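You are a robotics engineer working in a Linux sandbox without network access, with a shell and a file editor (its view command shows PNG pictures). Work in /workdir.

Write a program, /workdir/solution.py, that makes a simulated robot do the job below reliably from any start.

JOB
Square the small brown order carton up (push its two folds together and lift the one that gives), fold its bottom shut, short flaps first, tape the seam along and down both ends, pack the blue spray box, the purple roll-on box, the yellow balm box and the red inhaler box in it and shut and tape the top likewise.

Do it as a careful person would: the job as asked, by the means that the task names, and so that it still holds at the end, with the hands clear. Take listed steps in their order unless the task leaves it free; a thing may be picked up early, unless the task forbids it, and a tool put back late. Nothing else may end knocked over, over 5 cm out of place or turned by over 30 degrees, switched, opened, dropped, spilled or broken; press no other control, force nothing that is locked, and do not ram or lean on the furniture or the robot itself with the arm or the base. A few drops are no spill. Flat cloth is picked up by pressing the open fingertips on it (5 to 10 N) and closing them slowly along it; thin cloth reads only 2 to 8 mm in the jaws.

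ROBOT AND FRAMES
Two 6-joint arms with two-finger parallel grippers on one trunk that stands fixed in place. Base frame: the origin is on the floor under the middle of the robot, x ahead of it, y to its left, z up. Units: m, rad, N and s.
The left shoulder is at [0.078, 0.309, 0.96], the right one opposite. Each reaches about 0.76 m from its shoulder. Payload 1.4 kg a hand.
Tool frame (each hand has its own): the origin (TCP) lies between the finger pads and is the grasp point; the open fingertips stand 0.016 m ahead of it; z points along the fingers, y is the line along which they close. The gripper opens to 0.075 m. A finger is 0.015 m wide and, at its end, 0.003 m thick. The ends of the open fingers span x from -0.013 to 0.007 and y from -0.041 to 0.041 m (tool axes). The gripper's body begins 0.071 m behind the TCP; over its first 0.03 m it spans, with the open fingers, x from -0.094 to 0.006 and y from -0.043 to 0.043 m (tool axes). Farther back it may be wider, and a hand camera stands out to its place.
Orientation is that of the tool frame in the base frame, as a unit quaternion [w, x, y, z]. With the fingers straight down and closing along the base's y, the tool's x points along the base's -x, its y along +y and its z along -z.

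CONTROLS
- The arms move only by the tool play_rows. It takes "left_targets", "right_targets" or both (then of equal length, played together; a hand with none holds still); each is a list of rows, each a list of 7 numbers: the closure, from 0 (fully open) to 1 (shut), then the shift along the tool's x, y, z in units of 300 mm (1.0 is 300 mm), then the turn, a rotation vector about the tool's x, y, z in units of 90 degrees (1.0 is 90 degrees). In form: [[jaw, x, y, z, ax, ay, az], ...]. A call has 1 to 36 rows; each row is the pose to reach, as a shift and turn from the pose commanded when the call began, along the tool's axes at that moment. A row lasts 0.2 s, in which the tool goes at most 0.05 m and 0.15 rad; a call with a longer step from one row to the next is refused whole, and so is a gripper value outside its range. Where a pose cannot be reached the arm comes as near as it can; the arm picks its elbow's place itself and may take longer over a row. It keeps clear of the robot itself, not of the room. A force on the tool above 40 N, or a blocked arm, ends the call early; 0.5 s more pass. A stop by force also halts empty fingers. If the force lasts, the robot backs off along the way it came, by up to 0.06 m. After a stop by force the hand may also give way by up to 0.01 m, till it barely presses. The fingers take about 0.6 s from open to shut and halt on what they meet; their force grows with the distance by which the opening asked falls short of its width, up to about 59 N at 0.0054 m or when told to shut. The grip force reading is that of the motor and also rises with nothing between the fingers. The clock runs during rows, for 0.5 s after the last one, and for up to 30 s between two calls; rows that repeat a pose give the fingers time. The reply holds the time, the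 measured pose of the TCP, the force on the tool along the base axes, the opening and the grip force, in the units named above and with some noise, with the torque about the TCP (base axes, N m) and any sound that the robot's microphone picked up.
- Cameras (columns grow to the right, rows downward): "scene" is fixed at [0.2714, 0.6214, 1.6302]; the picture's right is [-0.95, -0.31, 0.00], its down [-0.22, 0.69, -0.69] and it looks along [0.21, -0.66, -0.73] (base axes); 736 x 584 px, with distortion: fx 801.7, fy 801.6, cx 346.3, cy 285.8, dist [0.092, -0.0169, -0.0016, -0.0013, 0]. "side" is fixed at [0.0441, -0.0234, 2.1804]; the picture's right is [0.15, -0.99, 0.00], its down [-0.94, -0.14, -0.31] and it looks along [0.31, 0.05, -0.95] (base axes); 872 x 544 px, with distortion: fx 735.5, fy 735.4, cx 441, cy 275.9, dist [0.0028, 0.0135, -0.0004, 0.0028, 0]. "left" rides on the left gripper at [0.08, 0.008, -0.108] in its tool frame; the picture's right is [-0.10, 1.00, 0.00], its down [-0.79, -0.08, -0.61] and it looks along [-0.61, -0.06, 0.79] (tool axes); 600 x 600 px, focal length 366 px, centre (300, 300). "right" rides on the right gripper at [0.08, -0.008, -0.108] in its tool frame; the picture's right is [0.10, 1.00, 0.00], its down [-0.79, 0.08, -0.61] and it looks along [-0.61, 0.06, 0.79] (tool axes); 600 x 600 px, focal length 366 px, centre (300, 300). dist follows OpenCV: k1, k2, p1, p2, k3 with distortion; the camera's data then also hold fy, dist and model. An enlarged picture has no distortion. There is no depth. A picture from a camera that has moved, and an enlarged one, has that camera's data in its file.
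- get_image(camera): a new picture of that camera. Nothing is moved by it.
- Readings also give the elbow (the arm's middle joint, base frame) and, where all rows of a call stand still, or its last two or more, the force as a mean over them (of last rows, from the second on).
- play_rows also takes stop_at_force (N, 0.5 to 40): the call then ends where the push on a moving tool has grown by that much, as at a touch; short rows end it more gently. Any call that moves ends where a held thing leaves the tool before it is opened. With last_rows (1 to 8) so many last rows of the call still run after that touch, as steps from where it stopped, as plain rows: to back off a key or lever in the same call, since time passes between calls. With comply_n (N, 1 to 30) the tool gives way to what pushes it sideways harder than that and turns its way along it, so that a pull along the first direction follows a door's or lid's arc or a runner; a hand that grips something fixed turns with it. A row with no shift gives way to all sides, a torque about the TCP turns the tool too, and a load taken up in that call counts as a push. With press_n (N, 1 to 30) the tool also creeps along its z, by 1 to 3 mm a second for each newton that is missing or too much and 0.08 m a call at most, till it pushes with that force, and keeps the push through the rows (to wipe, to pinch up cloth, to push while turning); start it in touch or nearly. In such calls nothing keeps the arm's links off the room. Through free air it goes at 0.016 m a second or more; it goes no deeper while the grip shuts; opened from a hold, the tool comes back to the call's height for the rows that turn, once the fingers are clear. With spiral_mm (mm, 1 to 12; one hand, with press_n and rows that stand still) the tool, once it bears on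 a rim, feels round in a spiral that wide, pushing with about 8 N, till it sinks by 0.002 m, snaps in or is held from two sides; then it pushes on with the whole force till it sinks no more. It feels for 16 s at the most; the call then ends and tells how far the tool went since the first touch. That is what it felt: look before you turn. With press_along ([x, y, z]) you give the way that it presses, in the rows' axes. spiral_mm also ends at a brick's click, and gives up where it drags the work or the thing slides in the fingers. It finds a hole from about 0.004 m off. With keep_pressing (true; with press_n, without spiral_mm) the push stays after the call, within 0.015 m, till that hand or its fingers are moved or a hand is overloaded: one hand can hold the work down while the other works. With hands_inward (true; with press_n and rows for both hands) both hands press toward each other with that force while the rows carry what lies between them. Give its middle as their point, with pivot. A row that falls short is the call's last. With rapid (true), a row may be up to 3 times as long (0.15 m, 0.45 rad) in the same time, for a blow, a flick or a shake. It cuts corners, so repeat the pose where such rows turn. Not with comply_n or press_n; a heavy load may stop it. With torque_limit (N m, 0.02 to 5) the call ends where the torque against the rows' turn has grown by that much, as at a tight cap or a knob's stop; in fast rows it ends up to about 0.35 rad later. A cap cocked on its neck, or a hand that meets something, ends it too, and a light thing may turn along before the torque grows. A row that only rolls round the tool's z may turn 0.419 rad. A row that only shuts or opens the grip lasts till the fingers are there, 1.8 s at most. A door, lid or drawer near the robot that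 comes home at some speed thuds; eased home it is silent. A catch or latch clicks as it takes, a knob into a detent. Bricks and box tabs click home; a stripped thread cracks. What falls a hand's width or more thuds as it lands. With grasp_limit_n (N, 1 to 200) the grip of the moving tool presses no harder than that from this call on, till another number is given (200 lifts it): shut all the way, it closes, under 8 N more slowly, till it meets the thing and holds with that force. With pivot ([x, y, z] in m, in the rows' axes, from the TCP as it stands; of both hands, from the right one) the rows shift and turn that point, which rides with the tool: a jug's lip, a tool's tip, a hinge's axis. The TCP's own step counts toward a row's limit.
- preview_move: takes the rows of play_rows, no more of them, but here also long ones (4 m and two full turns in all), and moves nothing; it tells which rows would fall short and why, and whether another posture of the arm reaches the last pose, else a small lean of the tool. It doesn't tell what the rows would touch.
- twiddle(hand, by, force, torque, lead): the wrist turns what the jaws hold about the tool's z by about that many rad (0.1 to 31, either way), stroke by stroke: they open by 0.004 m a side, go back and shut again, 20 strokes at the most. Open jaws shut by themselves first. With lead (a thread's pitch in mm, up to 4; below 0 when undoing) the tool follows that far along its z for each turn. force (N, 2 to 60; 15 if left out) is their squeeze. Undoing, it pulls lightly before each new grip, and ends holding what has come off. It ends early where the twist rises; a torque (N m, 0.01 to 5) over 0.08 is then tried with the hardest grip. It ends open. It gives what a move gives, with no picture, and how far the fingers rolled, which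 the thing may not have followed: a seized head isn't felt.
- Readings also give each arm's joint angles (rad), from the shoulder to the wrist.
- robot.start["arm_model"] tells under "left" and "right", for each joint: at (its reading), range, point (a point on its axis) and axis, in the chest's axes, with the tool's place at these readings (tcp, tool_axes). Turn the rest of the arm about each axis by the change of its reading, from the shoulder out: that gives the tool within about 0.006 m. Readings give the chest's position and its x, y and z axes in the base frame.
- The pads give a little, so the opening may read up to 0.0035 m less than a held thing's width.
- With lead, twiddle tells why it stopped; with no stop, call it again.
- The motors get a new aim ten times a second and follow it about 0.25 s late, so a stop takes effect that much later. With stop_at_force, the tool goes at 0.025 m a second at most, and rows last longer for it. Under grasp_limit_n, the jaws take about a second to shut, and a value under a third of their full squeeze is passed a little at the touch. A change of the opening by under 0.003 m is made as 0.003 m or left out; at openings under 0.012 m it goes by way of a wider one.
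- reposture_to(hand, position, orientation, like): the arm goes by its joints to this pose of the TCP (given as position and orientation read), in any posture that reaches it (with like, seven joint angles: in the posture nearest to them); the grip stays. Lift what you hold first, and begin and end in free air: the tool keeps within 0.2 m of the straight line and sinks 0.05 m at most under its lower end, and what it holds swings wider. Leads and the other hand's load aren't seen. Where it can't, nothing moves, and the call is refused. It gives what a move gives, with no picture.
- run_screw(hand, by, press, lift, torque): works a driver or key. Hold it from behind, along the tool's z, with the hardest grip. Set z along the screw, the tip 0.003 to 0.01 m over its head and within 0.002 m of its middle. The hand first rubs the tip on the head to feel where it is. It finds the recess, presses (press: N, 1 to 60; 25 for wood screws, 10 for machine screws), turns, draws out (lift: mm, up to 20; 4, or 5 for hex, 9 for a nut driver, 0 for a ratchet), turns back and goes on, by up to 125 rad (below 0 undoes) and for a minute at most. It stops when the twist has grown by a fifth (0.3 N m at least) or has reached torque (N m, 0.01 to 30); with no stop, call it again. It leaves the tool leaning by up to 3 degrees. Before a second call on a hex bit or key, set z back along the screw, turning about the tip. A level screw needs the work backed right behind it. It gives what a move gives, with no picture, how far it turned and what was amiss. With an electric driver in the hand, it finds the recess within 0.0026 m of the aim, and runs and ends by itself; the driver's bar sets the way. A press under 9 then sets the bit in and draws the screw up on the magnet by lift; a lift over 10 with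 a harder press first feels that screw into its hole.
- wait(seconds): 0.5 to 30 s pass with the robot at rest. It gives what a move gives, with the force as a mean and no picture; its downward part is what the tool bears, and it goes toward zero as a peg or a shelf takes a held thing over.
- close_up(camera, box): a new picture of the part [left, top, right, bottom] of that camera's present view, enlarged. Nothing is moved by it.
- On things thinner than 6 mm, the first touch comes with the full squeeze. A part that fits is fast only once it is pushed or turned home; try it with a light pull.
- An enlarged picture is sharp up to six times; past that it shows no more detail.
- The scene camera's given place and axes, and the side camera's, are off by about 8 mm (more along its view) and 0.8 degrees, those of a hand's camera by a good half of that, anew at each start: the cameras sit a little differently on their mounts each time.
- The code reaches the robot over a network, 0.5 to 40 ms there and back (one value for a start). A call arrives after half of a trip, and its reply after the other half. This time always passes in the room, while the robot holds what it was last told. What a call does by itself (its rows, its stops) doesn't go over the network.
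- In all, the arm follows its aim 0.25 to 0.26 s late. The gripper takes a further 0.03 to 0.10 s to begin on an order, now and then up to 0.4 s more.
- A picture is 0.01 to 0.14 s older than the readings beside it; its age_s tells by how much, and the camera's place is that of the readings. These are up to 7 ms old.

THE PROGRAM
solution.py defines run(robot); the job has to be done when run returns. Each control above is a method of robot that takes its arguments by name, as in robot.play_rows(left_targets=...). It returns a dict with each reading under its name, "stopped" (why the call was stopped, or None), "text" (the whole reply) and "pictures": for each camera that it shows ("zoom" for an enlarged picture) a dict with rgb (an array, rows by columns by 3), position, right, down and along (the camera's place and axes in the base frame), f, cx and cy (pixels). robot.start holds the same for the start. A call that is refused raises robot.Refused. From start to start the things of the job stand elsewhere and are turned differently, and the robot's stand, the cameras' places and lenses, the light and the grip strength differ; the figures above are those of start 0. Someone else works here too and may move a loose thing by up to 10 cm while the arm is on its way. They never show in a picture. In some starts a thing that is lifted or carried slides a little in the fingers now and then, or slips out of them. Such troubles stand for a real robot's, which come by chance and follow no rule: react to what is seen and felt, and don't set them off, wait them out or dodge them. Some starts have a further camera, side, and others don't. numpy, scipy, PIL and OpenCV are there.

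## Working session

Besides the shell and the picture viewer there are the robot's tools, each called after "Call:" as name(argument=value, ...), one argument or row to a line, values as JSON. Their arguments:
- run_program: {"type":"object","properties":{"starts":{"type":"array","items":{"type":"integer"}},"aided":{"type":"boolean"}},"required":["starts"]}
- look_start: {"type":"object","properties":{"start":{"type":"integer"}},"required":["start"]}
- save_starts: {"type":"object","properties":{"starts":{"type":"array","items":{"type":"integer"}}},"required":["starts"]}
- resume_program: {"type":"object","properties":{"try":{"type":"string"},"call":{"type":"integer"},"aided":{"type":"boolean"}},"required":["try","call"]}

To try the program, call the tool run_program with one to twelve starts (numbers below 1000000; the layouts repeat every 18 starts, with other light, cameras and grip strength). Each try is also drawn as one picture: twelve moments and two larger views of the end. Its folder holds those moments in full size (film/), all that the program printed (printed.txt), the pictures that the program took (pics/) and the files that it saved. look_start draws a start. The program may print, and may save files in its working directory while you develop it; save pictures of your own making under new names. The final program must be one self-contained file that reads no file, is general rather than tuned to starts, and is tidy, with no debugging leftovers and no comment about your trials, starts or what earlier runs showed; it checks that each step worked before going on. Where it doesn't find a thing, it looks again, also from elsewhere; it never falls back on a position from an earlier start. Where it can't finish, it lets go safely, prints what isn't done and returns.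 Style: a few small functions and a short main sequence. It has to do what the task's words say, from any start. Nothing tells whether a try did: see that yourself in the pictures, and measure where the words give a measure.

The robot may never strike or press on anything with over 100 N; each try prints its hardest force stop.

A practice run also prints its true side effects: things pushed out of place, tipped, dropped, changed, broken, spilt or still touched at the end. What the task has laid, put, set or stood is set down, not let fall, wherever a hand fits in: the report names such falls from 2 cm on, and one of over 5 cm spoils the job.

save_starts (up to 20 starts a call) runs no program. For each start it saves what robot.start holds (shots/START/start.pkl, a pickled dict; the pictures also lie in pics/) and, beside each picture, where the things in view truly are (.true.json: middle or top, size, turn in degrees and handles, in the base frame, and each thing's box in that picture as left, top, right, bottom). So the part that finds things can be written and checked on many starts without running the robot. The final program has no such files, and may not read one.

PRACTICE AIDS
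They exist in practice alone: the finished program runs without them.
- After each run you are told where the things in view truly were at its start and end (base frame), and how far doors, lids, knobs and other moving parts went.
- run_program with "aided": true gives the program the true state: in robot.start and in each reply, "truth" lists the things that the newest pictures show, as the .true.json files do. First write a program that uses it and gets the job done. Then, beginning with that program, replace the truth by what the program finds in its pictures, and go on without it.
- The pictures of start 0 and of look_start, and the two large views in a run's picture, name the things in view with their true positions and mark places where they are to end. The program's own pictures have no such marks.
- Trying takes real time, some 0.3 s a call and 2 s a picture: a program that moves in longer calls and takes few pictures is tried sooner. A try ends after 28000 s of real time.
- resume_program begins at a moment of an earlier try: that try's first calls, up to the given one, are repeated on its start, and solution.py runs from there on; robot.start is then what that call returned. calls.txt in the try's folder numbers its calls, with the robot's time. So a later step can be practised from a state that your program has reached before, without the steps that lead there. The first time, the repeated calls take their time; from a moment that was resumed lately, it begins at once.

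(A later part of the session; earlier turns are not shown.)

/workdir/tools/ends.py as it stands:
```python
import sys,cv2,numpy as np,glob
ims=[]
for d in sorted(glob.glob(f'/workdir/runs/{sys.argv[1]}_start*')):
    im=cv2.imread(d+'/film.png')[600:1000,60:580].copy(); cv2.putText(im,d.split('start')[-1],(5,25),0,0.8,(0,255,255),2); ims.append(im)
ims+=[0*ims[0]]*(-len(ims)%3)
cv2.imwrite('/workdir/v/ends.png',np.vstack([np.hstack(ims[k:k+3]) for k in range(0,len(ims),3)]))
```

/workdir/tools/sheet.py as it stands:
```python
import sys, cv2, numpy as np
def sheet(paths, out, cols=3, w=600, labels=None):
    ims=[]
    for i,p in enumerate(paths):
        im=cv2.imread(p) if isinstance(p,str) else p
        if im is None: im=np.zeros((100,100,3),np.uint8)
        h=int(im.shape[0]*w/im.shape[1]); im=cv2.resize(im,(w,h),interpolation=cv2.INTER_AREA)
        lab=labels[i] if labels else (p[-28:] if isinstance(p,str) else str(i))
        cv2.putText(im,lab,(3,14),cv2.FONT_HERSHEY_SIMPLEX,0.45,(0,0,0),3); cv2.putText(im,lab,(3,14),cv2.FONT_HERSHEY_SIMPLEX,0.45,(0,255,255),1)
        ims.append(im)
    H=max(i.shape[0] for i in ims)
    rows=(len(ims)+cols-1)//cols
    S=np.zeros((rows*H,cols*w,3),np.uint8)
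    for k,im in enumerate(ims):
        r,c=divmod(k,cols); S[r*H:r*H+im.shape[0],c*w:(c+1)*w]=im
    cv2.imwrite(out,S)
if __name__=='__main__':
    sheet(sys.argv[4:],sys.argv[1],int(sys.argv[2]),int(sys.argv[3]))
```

Call:
run_program(
  starts=[5014,5005,5011,5020,5009,5018,5030],
  aided=false,
)

```text
start 5014: the program ran to its end; ended at 1824 s after 1193 calls; force stops 0; side effects: none; picture: runs/170_start5014/film.png
truly, at the start (base frame, m): small brown order carton middle [0.51, -0.115, 0.742], turned -90.0 degrees; blue spray box middle [0.453, 0.321, 0.757], turned -58.0 degrees; small brown order carton inside top [0.463, -0.115, 0.818], turned -90.0 degrees; purple roll-on box middle [0.479, 0.197, 0.781], turned 0.0 degrees; yellow balm box middle [0.475, 0.129, 0.781], turned 0.0 degrees; red inhaler box middle [0.588, 0.113, 0.757], turned -105.0 degrees; small brown order carton left bottom flap middle [0.423, -0.09, 0.748], turned to 0.0 degrees (shut 90.0, open 0.0); small brown order carton front bottom flap middle [0.419, -0.115, 0.742], turned to 0.0 degrees (shut 90.0, open 0.0); small brown order carton back bottom flap middle [0.419, -0.265, 0.751], turned to 0.0 degrees (shut 90.0, open 0.0); small brown order carton left wall middle [0.51, -0.09, 0.748], turned to 2.0 degrees (shut 90.0, open 0.0); small brown order carton right bottom flap middle [0.423, -0.29, 0.744], turned to -0.0 degrees (shut 90.0, open 0.0); small brown order carton back wall middle [0.51, -0.265, 0.751], turned to 178.0 degrees (shut 90.0, open 0.0); small brown order carton left top flap middle [0.597, -0.09, 0.748], turned to 0.0 degrees (shut 90.0, open 0.0); small brown order carton front top flap middle [0.601, -0.115, 0.742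], turned to 0.0 degrees (shut 90.0, open 0.0); small brown order carton back top flap middle [0.601, -0.265, 0.751], turned to 0.0 degrees (shut 90.0, open 0.0)
truly, at the end (base frame, m): small brown order carton middle [0.491, -0.11, 0.795], turned -46.0 degrees; blue spray box middle [0.462, -0.188, 0.788], turned 44.0 degrees; small brown order carton inside top [0.435, -0.162, 0.748], turned -46.0 degrees; purple roll-on box middle [0.386, -0.108, 0.788], turned 43.0 degrees; yellow balm box middle [0.491, -0.217, 0.788], turned 44.0 degrees; red inhaler box middle [0.41, -0.139, 0.788], turned -137.0 degrees
truly, parts that move: small brown order carton left bottom flap turns from 90 (shut) to 0 (open) degrees: 0 at the start, 0 to 108.7 on the way, 89.7 at the end; small brown order carton front bottom flap turns from 90 (shut) to 0 (open) degrees: 0 at the start, -0.1 to 90.3 on the way, 90 at the end; small brown order carton back bottom flap turns from 90 (shut) to 0 (open) degrees: 0 at the start, -1.9 to 90.3 on the way, 90 at the end; small brown order carton left wall turns from 90 (shut) to 0 (open) degrees: 2 at the start, 2 to 135 on the way, 89 at the end; small brown order carton right bottom flap turns from 90 (shut) to 0 (open) degrees: -0 at the start, -0 to 99.3 on the way, 89.7 at the end; small brown order carton back wall turns from 90 (shut) to 0 (open) degrees: 178 at the start, 45 to 178 on the way, 91 at the end; small brown order carton left top flap turns from 90 (shut) to 0 (open) degrees: 0 at the start, -1.4 to 100.2 on the way, 90 at the end; small brown order carton front top flap turns from 90 (shut) to 0 (open) degrees: 0 at the start, -1.9 to 90.3 on the way, 90.3 at the end
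The carton is packed and taped shut.

start 5005: the program ran to its end; ended at 1863 s after 1209 calls; force stops 0; side effects: none; picture: runs/170_start5005/film.png
truly, at the start (base frame, m): small brown order carton middle [0.517, -0.228, 0.742], turned -89.0 degrees; blue spray box middle [0.573, 0.119, 0.757], turned 171.0 degrees; small brown order carton inside top [0.47, -0.229, 0.818], turned -89.0 degrees; purple roll-on box middle [0.415, 0.093, 0.757], turned 15.0 degrees; yellow balm box middle [0.475, 0.029, 0.781], turned 0.0 degrees; red inhaler box middle [0.439, -0.051, 0.757], turned 4.0 degrees; small brown order carton left bottom flap middle [0.429, -0.204, 0.748], turned to 0.0 degrees (shut 90.0, open 0.0); small brown order carton front bottom flap middle [0.426, -0.23, 0.742], turned to 0.0 degrees (shut 90.0, open 0.0); small brown order carton back bottom flap middle [0.429, -0.38, 0.751], turned to 0.0 degrees (shut 90.0, open 0.0); small brown order carton left wall middle [0.517, -0.203, 0.748], turned to 2.0 degrees (shut 90.0, open 0.0); small brown order carton right bottom flap middle [0.433, -0.405, 0.744], turned to -0.0 degrees (shut 90.0, open 0.0); small brown order carton back wall middle [0.52, -0.378, 0.751], turned to 178.0 degrees (shut 90.0, open 0.0); small brown order carton right wall middle [0.521, -0.403, 0.744], turned to 2.0 degrees (shut 90.0, open 0.0); small brown order carton left top flap middle [0.604, -0.201, 0.748], turned to 0.0 degrees (shut 90.0, open 0.0); small brown order carton front top flap middle [0.608, -0.226, 0.742], turned to 0.0 degrees (shut 90.0, open 0.0); small brown order carton back top flap middle [0.611, -0.376, 0.751], turned to 0.0 degrees (shut 90.0, open 0.0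)
truly, at the end (base frame, m): small brown order carton middle [0.481, -0.116, 0.795], turned -48.0 degrees; blue spray box middle [0.376, -0.115, 0.788], turned 42.0 degrees; small brown order carton inside top [0.424, -0.168, 0.748], turned -48.0 degrees; purple roll-on box middle [0.481, -0.224, 0.788], turned 43.0 degrees; yellow balm box middle [0.452, -0.194, 0.788], turned 42.0 degrees; red inhaler box middle [0.402, -0.145, 0.788], turned 41.0 degrees
truly, parts that move: small brown order carton left bottom flap turns from 90 (shut) to 0 (open) degrees: 0 at the start, 0 to 106.8 on the way, 89.7 at the end; small brown order carton front bottom flap turns from 90 (shut) to 0 (open) degrees: 0 at the start, -0.5 to 90.3 on the way, 90 at the end; small brown order carton back bottom flap turns from 90 (shut) to 0 (open) degrees: 0 at the start, -1.9 to 90.3 on the way, 90 at the end; small brown order carton left wall turns from 90 (shut) to 0 (open) degrees: 2 at the start, 2 to 135 on the way, 88.2 at the end; small brown order carton right bottom flap turns from 90 (shut) to 0 (open) degrees: -0 at the start, -0.1 to 96.9 on the way, 89.7 at the end; small brown order carton back wall turns from 90 (shut) to 0 (open) degrees: 178 at the start, 45 to 178 on the way, 91.8 at the end; small brown order carton right wall turns from 90 (shut) to 0 (open) degrees: 2 at the start, 2 to 135 on the way, 88.2 at the end; small brown order carton left top flap turns from 90 (shut) to 0 (open) degrees: 0 at the start, 0 to 100.3 on the way, 90 at the end
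The carton is packed and taped shut.

start 5011: the program ran to its end; ended at 2279 s after 1455 calls; force stops 0; side effects: none; picture: runs/170_start5011/film.png
truly, at the start (base frame, m): small brown order carton middle [0.409, -0.214, 0.742], turned -117.0 degrees; blue spray box middle [0.337, 0.266, 0.757], turned -126.0 degrees; small brown order carton inside top [0.367, -0.193, 0.818], turned -117.0 degrees; purple roll-on box middle [0.43, 0.162, 0.757], turned -11.0 degrees; yellow balm box middle [0.491, 0.012, 0.757], turned -78.0 degrees; red inhaler box middle [0.409, 0.048, 0.781], turned -91.0 degrees; small brown order carton left bottom flap middle [0.342, -0.152, 0.748], turned to 0.0 degrees (shut 90.0, open 0.0); small brown order carton front bottom flap middle [0.327, -0.172, 0.742], turned to 0.0 degrees (shut 90.0, open 0.0); small brown order carton left wall middle [0.42, -0.192, 0.748], turned to 2.0 degrees (shut 90.0, open 0.0); small brown order carton back bottom flap middle [0.259, -0.305, 0.751], turned to 0.0 degrees (shut 90.0, open 0.0); small brown order carton back wall middle [0.34, -0.347, 0.751], turned to 178.0 degrees (shut 90.0, open 0.0); small brown order carton right bottom flap middle [0.251, -0.329, 0.744], turned to -0.0 degrees (shut 90.0, open 0.0); small brown order carton right wall middle [0.328, -0.37, 0.744], turned to 2.0 degrees (shut 90.0, open 0.0); small brown order carton left top flap middle [0.498, -0.232, 0.748], turned to 0.0 degrees (shut 90.0, open 0.0); small brown order carton front top flap middle [0.49, -0.256, 0.742], turned to 0.0 degrees (shut 90.0, open 0.0); small brown order carton back top flap middle [0.421, -0.389, 0.751], turned to 0.0 degrees (shut 90.0, open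 0.0)
truly, at the end (base frame, m): small brown order carton middle [0.473, -0.11, 0.795], turned -48.0 degrees; red tape gun middle [0.445, -0.57, 0.769], turned 11.0 degrees
truly, parts that move: small brown order carton left bottom flap turns from 90 (shut) to 0 (open) degrees: 0 at the start, 0 to 89.7 on the way, 89.7 at the end; small brown order carton front bottom flap turns from 90 (shut) to 0 (open) degrees: 0 at the start, 0 to 90 on the way, 90 at the end; small brown order carton left wall turns from 90 (shut) to 0 (open) degrees: 2 at the start, 2 to 89.8 on the way, 89.8 at the end; small brown order carton back bottom flap turns from 90 (shut) to 0 (open) degrees: 0 at the start, 0 to 90 on the way, 90 at the end; small brown order carton back wall turns from 90 (shut) to 0 (open) degrees: 178 at the start, 90.2 to 178 on the way, 90.2 at the end; small brown order carton right bottom flap turns from 90 (shut) to 0 (open) degrees: -0 at the start, -0 to 89.7 on the way, 89.7 at the end; small brown order carton right wall turns from 90 (shut) to 0 (open) degrees: 2 at the start, 2 to 89.8 on the way, 89.8 at the end; small brown order carton left top flap turns from 90 (shut) to 0 (open) degrees: 0 at the start, -0.2 to 100.3 on the way, 90 at the end
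Trouble: the tape gun is not clearly seen
Trouble: the tape gun is not clearly seen
Trouble: the tape gun is not clearly seen
The carton is packed and taped shut.

start 5020: the program ran to its end; ended at 1604 s after 1033 calls; force stops 0; side effects: none; picture: runs/170_start5020/film.png
truly, at the start (base frame, m): small brown order carton middle [0.402, -0.193, 0.742], turned -59.0 degrees; blue spray box middle [0.403, 0.229, 0.757], turned 178.0 degrees; small brown order carton inside top [0.362, -0.217, 0.818], turned -59.0 degrees; purple roll-on box middle [0.448, 0.133, 0.781], turned 2.0 degrees; yellow balm box middle [0.383, 0.072, 0.781], turned 5.0 degrees; red inhaler box middle [0.389, -0.009, 0.781], turned -2.0 degrees; small brown order carton left bottom flap middle [0.314, -0.216, 0.748], turned to 0.0 degrees (shut 90.0, open 0.0); small brown order carton left wall middle [0.389, -0.172, 0.748], turned to 2.0 degrees (shut 90.0, open 0.0); small brown order carton front bottom flap middle [0.324, -0.24, 0.742], turned to 0.0 degrees (shut 90.0, open 0.0); small brown order carton left top flap middle [0.465, -0.127, 0.748], turned to 0.0 degrees (shut 90.0, open 0.0); small brown order carton front top flap middle [0.481, -0.147, 0.742], turned to 0.0 degrees (shut 90.0, open 0.0); small brown order carton back bottom flap middle [0.4, -0.369, 0.751], turned to 0.0 degrees (shut 90.0, open 0.0); small brown order carton back wall middle [0.479, -0.322, 0.751], turned to 178.0 degrees (shut 90.0, open 0.0); small brown order carton right bottom flap middle [0.416, -0.388, 0.744], turned to -0.0 degrees (shut 90.0, open 0.0); small brown order carton right wall middle [0.492, -0.344, 0.744], turned to 2.0 degrees (shut 90.0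, open 0.0); small brown order carton back top flap middle [0.557, -0.276, 0.751], turned to 0.0 degrees (shut 90.0, open 0.0)
truly, at the end (base frame, m): small brown order carton middle [0.474, -0.116, 0.795], turned -46.0 degrees; blue spray box middle [0.476, -0.227, 0.788], turned 45.0 degrees; small brown order carton inside top [0.418, -0.169, 0.748], turned -46.0 degrees; purple roll-on box middle [0.37, -0.116, 0.788], turned 43.0 degrees; yellow balm box middle [0.399, -0.147, 0.788], turned 43.0 degrees; red inhaler box middle [0.444, -0.195, 0.788], turned 44.0 degrees; red tape gun middle [0.499, -0.571, 0.769], turned 11.0 degrees
truly, parts that move: small brown order carton left bottom flap turns from 90 (shut) to 0 (open) degrees: 0 at the start, 0 to 103.9 on the way, 89.7 at the end; small brown order carton left wall turns from 90 (shut) to 0 (open) degrees: 2 at the start, 2 to 135 on the way, 87.4 at the end; small brown order carton front bottom flap turns from 90 (shut) to 0 (open) degrees: 0 at the start, -0.4 to 90.3 on the way, 90 at the end; small brown order carton left top flap turns from 90 (shut) to 0 (open) degrees: 0 at the start, -1 to 100.3 on the way, 90 at the end; small brown order carton front top flap turns from 90 (shut) to 0 (open) degrees: 0 at the start, -0.8 to 90.3 on the way, 90.3 at the end; small brown order carton back bottom flap turns from 90 (shut) to 0 (open) degrees: 0 at the start, -2 to 90.3 on the way, 90 at the end; small brown order carton back wall turns from 90 (shut) to 0 (open) degrees: 178 at the start, 45 to 178 on the way, 92.6 at the end; small brown order carton right bottom flap turns from 90 (shut) to 0 (open) degrees: -0 at the start, -0 to 98.1 on the way, 89.7 at the end
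The carton is packed and taped shut.

start 5009: the program ran to its end; ended at 2001 s after 1273 calls; force stops 0; side effects: none; picture: runs/170_start5009/film.png
truly, at the start (base frame, m): small brown order carton middle [0.41, -0.115, 0.742], turned -90.0 degrees; blue spray box middle [0.401, 0.316, 0.757], turned -85.0 degrees; small brown order carton inside top [0.363, -0.115, 0.818], turned -90.0 degrees; purple roll-on box middle [0.379, 0.197, 0.781], turned 0.0 degrees; yellow balm box middle [0.437, 0.1, 0.757], turned 107.0 degrees; red inhaler box middle [0.293, 0.035, 0.757], turned 3.0 degrees; small brown order carton left bottom flap middle [0.323, -0.09, 0.748], turned to 0.0 degrees (shut 90.0, open 0.0); small brown order carton front bottom flap middle [0.319, -0.115, 0.742], turned to 0.0 degrees (shut 90.0, open 0.0); small brown order carton left wall middle [0.41, -0.09, 0.748], turned to 2.0 degrees (shut 90.0, open 0.0); small brown order carton back bottom flap middle [0.319, -0.265, 0.751], turned to 0.0 degrees (shut 90.0, open 0.0); small brown order carton right bottom flap middle [0.323, -0.29, 0.744], turned to -0.0 degrees (shut 90.0, open 0.0); small brown order carton left top flap middle [0.497, -0.09, 0.748], turned to 0.0 degrees (shut 90.0, open 0.0); small brown order carton back wall middle [0.41, -0.265, 0.751], turned to 178.0 degrees (shut 90.0, open 0.0); small brown order carton front top flap middle [0.501, -0.115, 0.742], turned to 0.0 degrees (shut 90.0, open 0.0); small brown order carton right wall middle [0.41, -0.29, 0.744], turned to 2.0 degrees (shut 90.0, open 0.0); carton leaflet middle [0.644, 0.115, 0.873], turned -90.0 degrees
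truly, at the end (base frame, m): small brown order carton middle [0.485, -0.12, 0.795], turned -49.0 degrees; red tape gun middle [0.45, -0.521, 0.769], turned 10.0 degrees
truly, parts that move: small brown order carton left bottom flap turns from 90 (shut) to 0 (open) degrees: 0 at the start, 0 to 108.4 on the way, 89.7 at the end; small brown order carton front bottom flap turns from 90 (shut) to 0 (open) degrees: 0 at the start, -1.1 to 90.3 on the way, 90 at the end; small brown order carton left wall turns from 90 (shut) to 0 (open) degrees: 2 at the start, 2 to 135 on the way, 88.7 at the end; small brown order carton back bottom flap turns from 90 (shut) to 0 (open) degrees: 0 at the start, -1.8 to 90.3 on the way, 90 at the end; small brown order carton right bottom flap turns from 90 (shut) to 0 (open) degrees: -0 at the start, -0 to 98 on the way, 89.7 at the end; small brown order carton left top flap turns from 90 (shut) to 0 (open) degrees: 0 at the start, 0 to 100.2 on the way, 90 at the end; small brown order carton back wall turns from 90 (shut) to 0 (open) degrees: 178 at the start, 45 to 178 on the way, 91.3 at the end; small brown order carton front top flap turns from 90 (shut) to 0 (open) degrees: 0 at the start, -1.9 to 90.3 on the way, 90.3 at the end
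Trouble: the tape tore on the way
The carton is packed and taped shut.

start 5018: the program ran to its end; ended at 1786 s after 1155 calls; force stops 0; side effects: none; picture: runs/170_start5018/film.png
truly, at the start (base frame, m): small brown order carton middle [0.452, -0.16, 0.742], turned -78.0 degrees; blue spray box middle [0.51, 0.282, 0.757], turned -6.0 degrees; small brown order carton inside top [0.406, -0.17, 0.818], turned -78.0 degrees; purple roll-on box middle [0.473, 0.19, 0.781], turned 0.0 degrees; yellow balm box middle [0.436, 0.109, 0.781], turned 1.0 degrees; red inhaler box middle [0.375, 0.018, 0.757], turned 11.0 degrees; small brown order carton left bottom flap middle [0.362, -0.154, 0.748], turned to 0.0 degrees (shut 90.0, open 0.0); small brown order carton front bottom flap middle [0.363, -0.179, 0.742], turned to 0.0 degrees (shut 90.0, open 0.0); small brown order carton left wall middle [0.447, -0.135, 0.748], turned to 2.0 degrees (shut 90.0, open 0.0); small brown order carton back bottom flap middle [0.395, -0.326, 0.751], turned to 0.0 degrees (shut 90.0, open 0.0); small brown order carton left top flap middle [0.532, -0.117, 0.748], turned to 0.0 degrees (shut 90.0, open 0.0); brown gift tray middle [0.55, 0.45, 0.755], turned -90.0 degrees; small brown order carton front top flap middle [0.542, -0.141, 0.742], turned to 0.0 degrees (shut 90.0, open 0.0); small brown order carton right bottom flap middle [0.404, -0.35, 0.744], turned to -0.0 degrees (shut 90.0, open 0.0); small brown order carton back wall middle [0.484, -0.307, 0.751], turned to 178.0 degrees (shut 90.0, open 0.0); small brown order carton right wall middle [0.489, -0.331, 0.744], turned to 2.0 degrees (shut 90.0, open 0.0)
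truly, at the end (base frame, m): small brown order carton middle [0.469, -0.115, 0.795], turned -48.0 degrees; blue spray box middle [0.465, -0.229, 0.788], turned -137.0 degrees; small brown order carton inside top [0.412, -0.167, 0.748], turned -48.0 degrees; purple roll-on box middle [0.39, -0.142, 0.788], turned 41.0 degrees; yellow balm box middle [0.437, -0.196, 0.788], turned 43.0 degrees; red inhaler box middle [0.362, -0.113, 0.788], turned 42.0 degrees; red tape gun middle [0.498, -0.573, 0.769], turned 10.0 degrees
truly, parts that move: small brown order carton left bottom flap turns from 90 (shut) to 0 (open) degrees: 0 at the start, 0 to 103.7 on the way, 89.7 at the end; small brown order carton front bottom flap turns from 90 (shut) to 0 (open) degrees: 0 at the start, -1.2 to 90.3 on the way, 90 at the end; small brown order carton left wall turns from 90 (shut) to 0 (open) degrees: 2 at the start, 2 to 135 on the way, 89.5 at the end; small brown order carton back bottom flap turns from 90 (shut) to 0 (open) degrees: 0 at the start, -2.1 to 90.3 on the way, 90 at the end; small brown order carton left top flap turns from 90 (shut) to 0 (open) degrees: 0 at the start, 0 to 100.2 on the way, 90 at the end; small brown order carton front top flap turns from 90 (shut) to 0 (open) degrees: 0 at the start, -2.4 to 90.3 on the way, 90.3 at the end; small brown order carton right bottom flap turns from 90 (shut) to 0 (open) degrees: -0 at the start, -0 to 99.5 on the way, 89.7 at the end; small brown order carton back wall turns from 90 (shut) to 0 (open) degrees: 178 at the start, 45 to 178 on the way, 90.5 at the end
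The carton is packed and taped shut.

start 5030: the program ran to its end; ended at 1937 s after 1206 calls; force stops 0; side effects: none; picture: runs/170_start5030/film.png
truly, at the start (base frame, m): small brown order carton middle [0.291, -0.22, 0.742], turned -118.0 degrees; blue spray box middle [0.626, 0.125, 0.757], turned -161.0 degrees; small brown order carton inside top [0.249, -0.198, 0.818], turned -118.0 degrees; purple roll-on box middle [0.493, 0.074, 0.757], turned 119.0 degrees; yellow balm box middle [0.438, -0.086, 0.757], turned 140.0 degrees; red inhaler box middle [0.578, -0.117, 0.757], turned 53.0 degrees; small brown order carton left top flap middle [0.38, -0.239, 0.748], turned to 0.0 degrees (shut 90.0, open 0.0); small brown order carton front top flap middle [0.371, -0.263, 0.742], turned to 0.0 degrees (shut 90.0, open 0.0); small brown order carton left wall middle [0.303, -0.198, 0.748], turned to 2.0 degrees (shut 90.0, open 0.0); small brown order carton back top flap middle [0.301, -0.395, 0.751], turned to 0.0 degrees (shut 90.0, open 0.0); small brown order carton left bottom flap middle [0.225, -0.157, 0.748], turned to 0.0 degrees (shut 90.0, open 0.0); small brown order carton front bottom flap middle [0.21, -0.177, 0.742], turned to 0.0 degrees (shut 90.0, open 0.0); small brown order carton back wall middle [0.22, -0.352, 0.751], turned to 178.0 degrees (shut 90.0, open 0.0); small brown order carton back bottom flap middle [0.14, -0.309, 0.751], turned to 0.0 degrees (shut 90.0, open 0.0); carton leaflet middle [0.678, -0.233, 0.873], turned -135.0 degrees; red tape gun middle [0.09, -0.545, 0.769], turned -35.0 degrees
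truly, at the end (base frame, m): small brown order carton middle [0.465, -0.094, 0.795], turned -49.0 degrees; red tape gun middle [0.092, -0.545, 0.769], turned -34.0 degrees
truly, parts that move: small brown order carton left top flap turns from 90 (shut) to 0 (open) degrees: 0 at the start, 0 to 100.2 on the way, 90 at the end; small brown order carton front top flap turns from 90 (shut) to 0 (open) degrees: 0 at the start, -2 to 90.3 on the way, 90.3 at the end; small brown order carton left wall turns from 90 (shut) to 0 (open) degrees: 2 at the start, 2 to 89.9 on the way, 89.8 at the end; small brown order carton back top flap turns from 90 (shut) to 0 (open) degrees: 0 at the start, -15.7 to 90.3 on the way, 90.1 at the end; small brown order carton left bottom flap turns from 90 (shut) to 0 (open) degrees: 0 at the start, 0 to 89.7 on the way, 89.7 at the end; small brown order carton front bottom flap turns from 90 (shut) to 0 (open) degrees: 0 at the start, 0 to 90 on the way, 90 at the end; small brown order carton back wall turns from 90 (shut) to 0 (open) degrees: 178 at the start, 90.1 to 178 on the way, 90.2 at the end; small brown order carton back bottom flap turns from 90 (shut) to 0 (open) degrees: 0 at the start, 0 to 90 on the way, 90 at the end
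The carton is packed and taped shut.
```

```bash
cd /workdir && md5sum solution.py /tmp/final_v3.py && python3 tools/ends.py 170 && cp v/ends.png v/ends170.png && python3 tools/sheet.py v/c.png 5 360 $(for s in 170_start5011 170_start5009 170_start5030 169_start5015 169_start5017; do ls runs/$s/film/*.png | sed -n '8,12p'; done)
```

```text
5429b590d9dc84288b4680ce105d4828  solution.py
5429b590d9dc84288b4680ce105d4828  /tmp/final_v3.py
```

View /workdir/v/ends170.png

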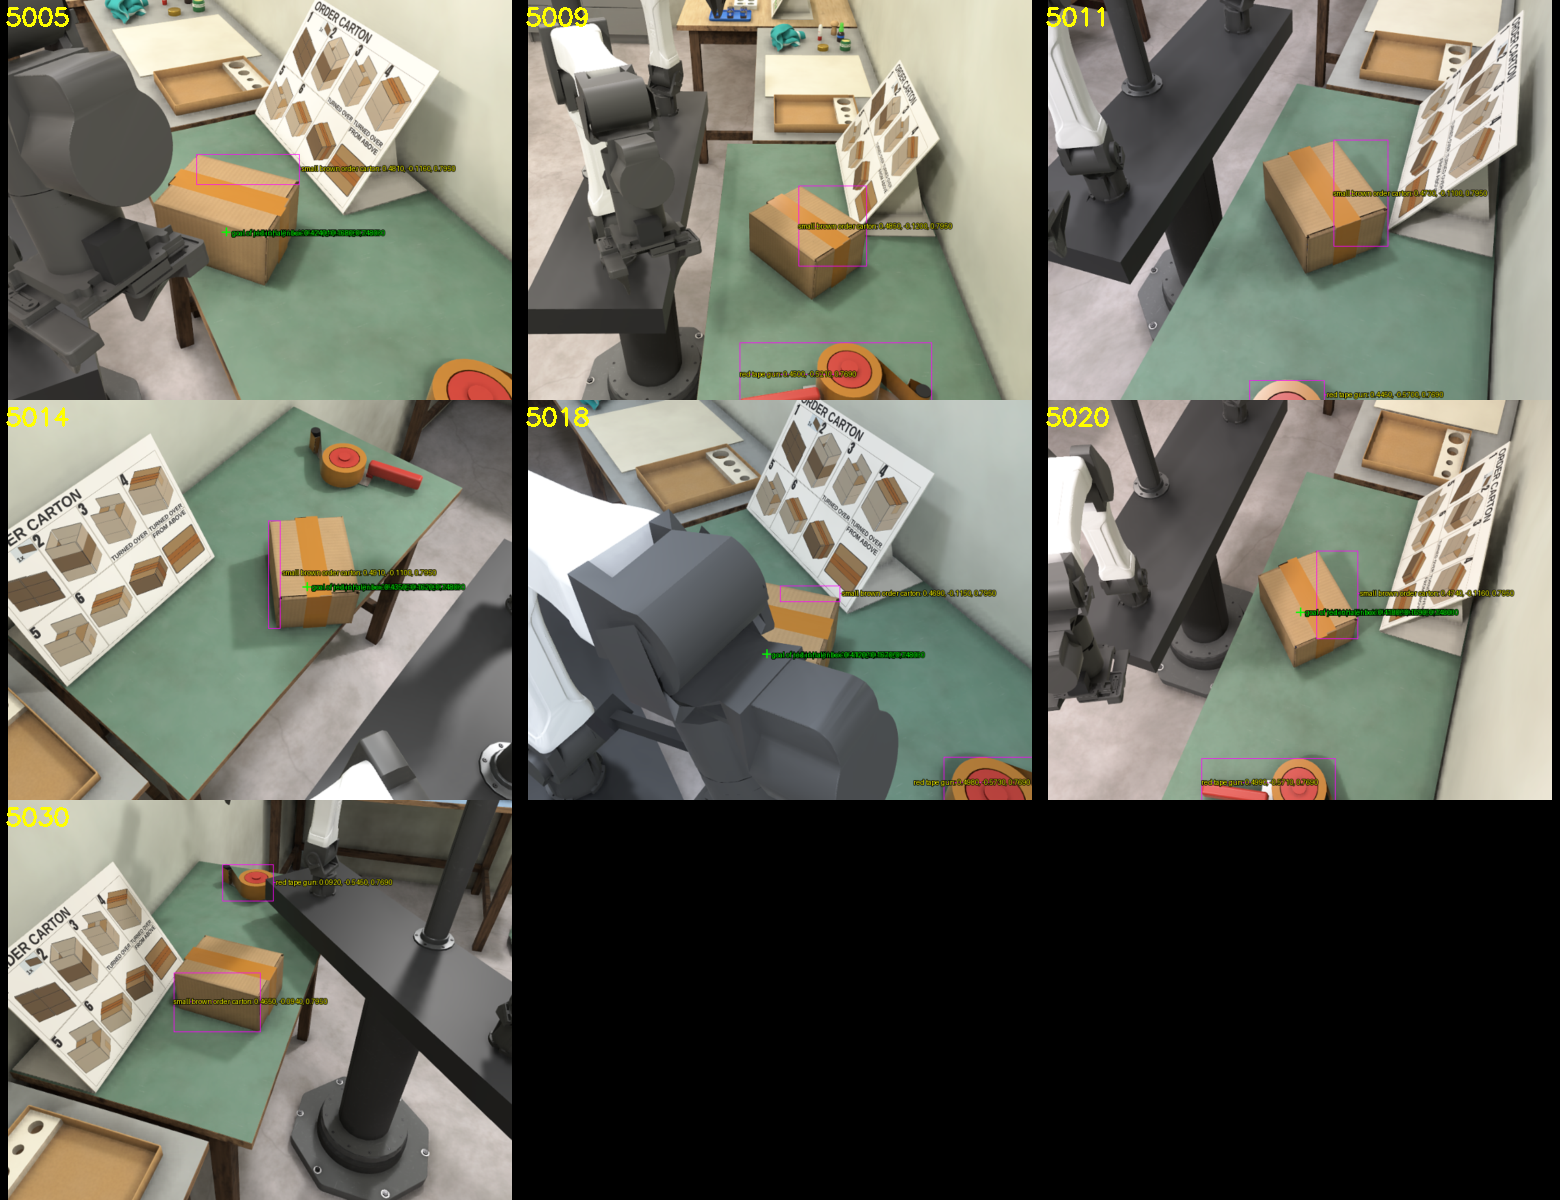

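View /workdir/v/c.png

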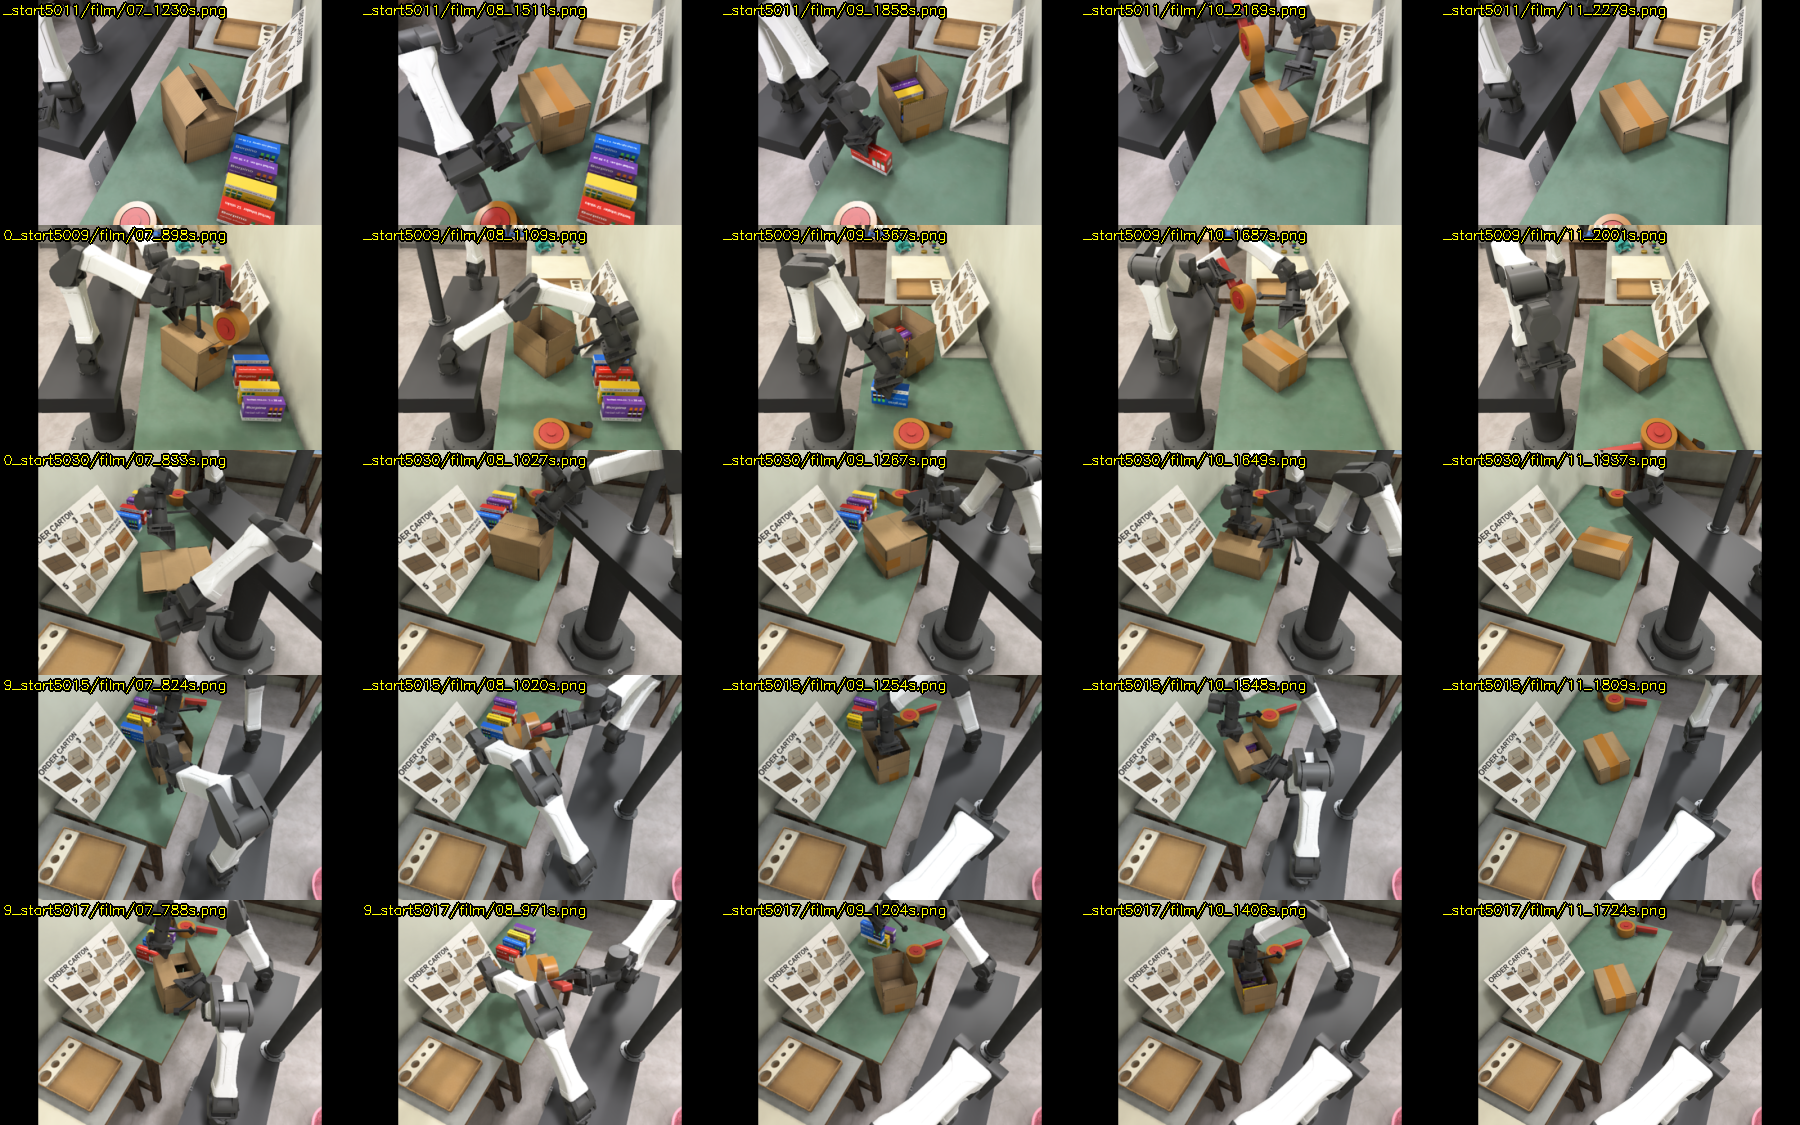

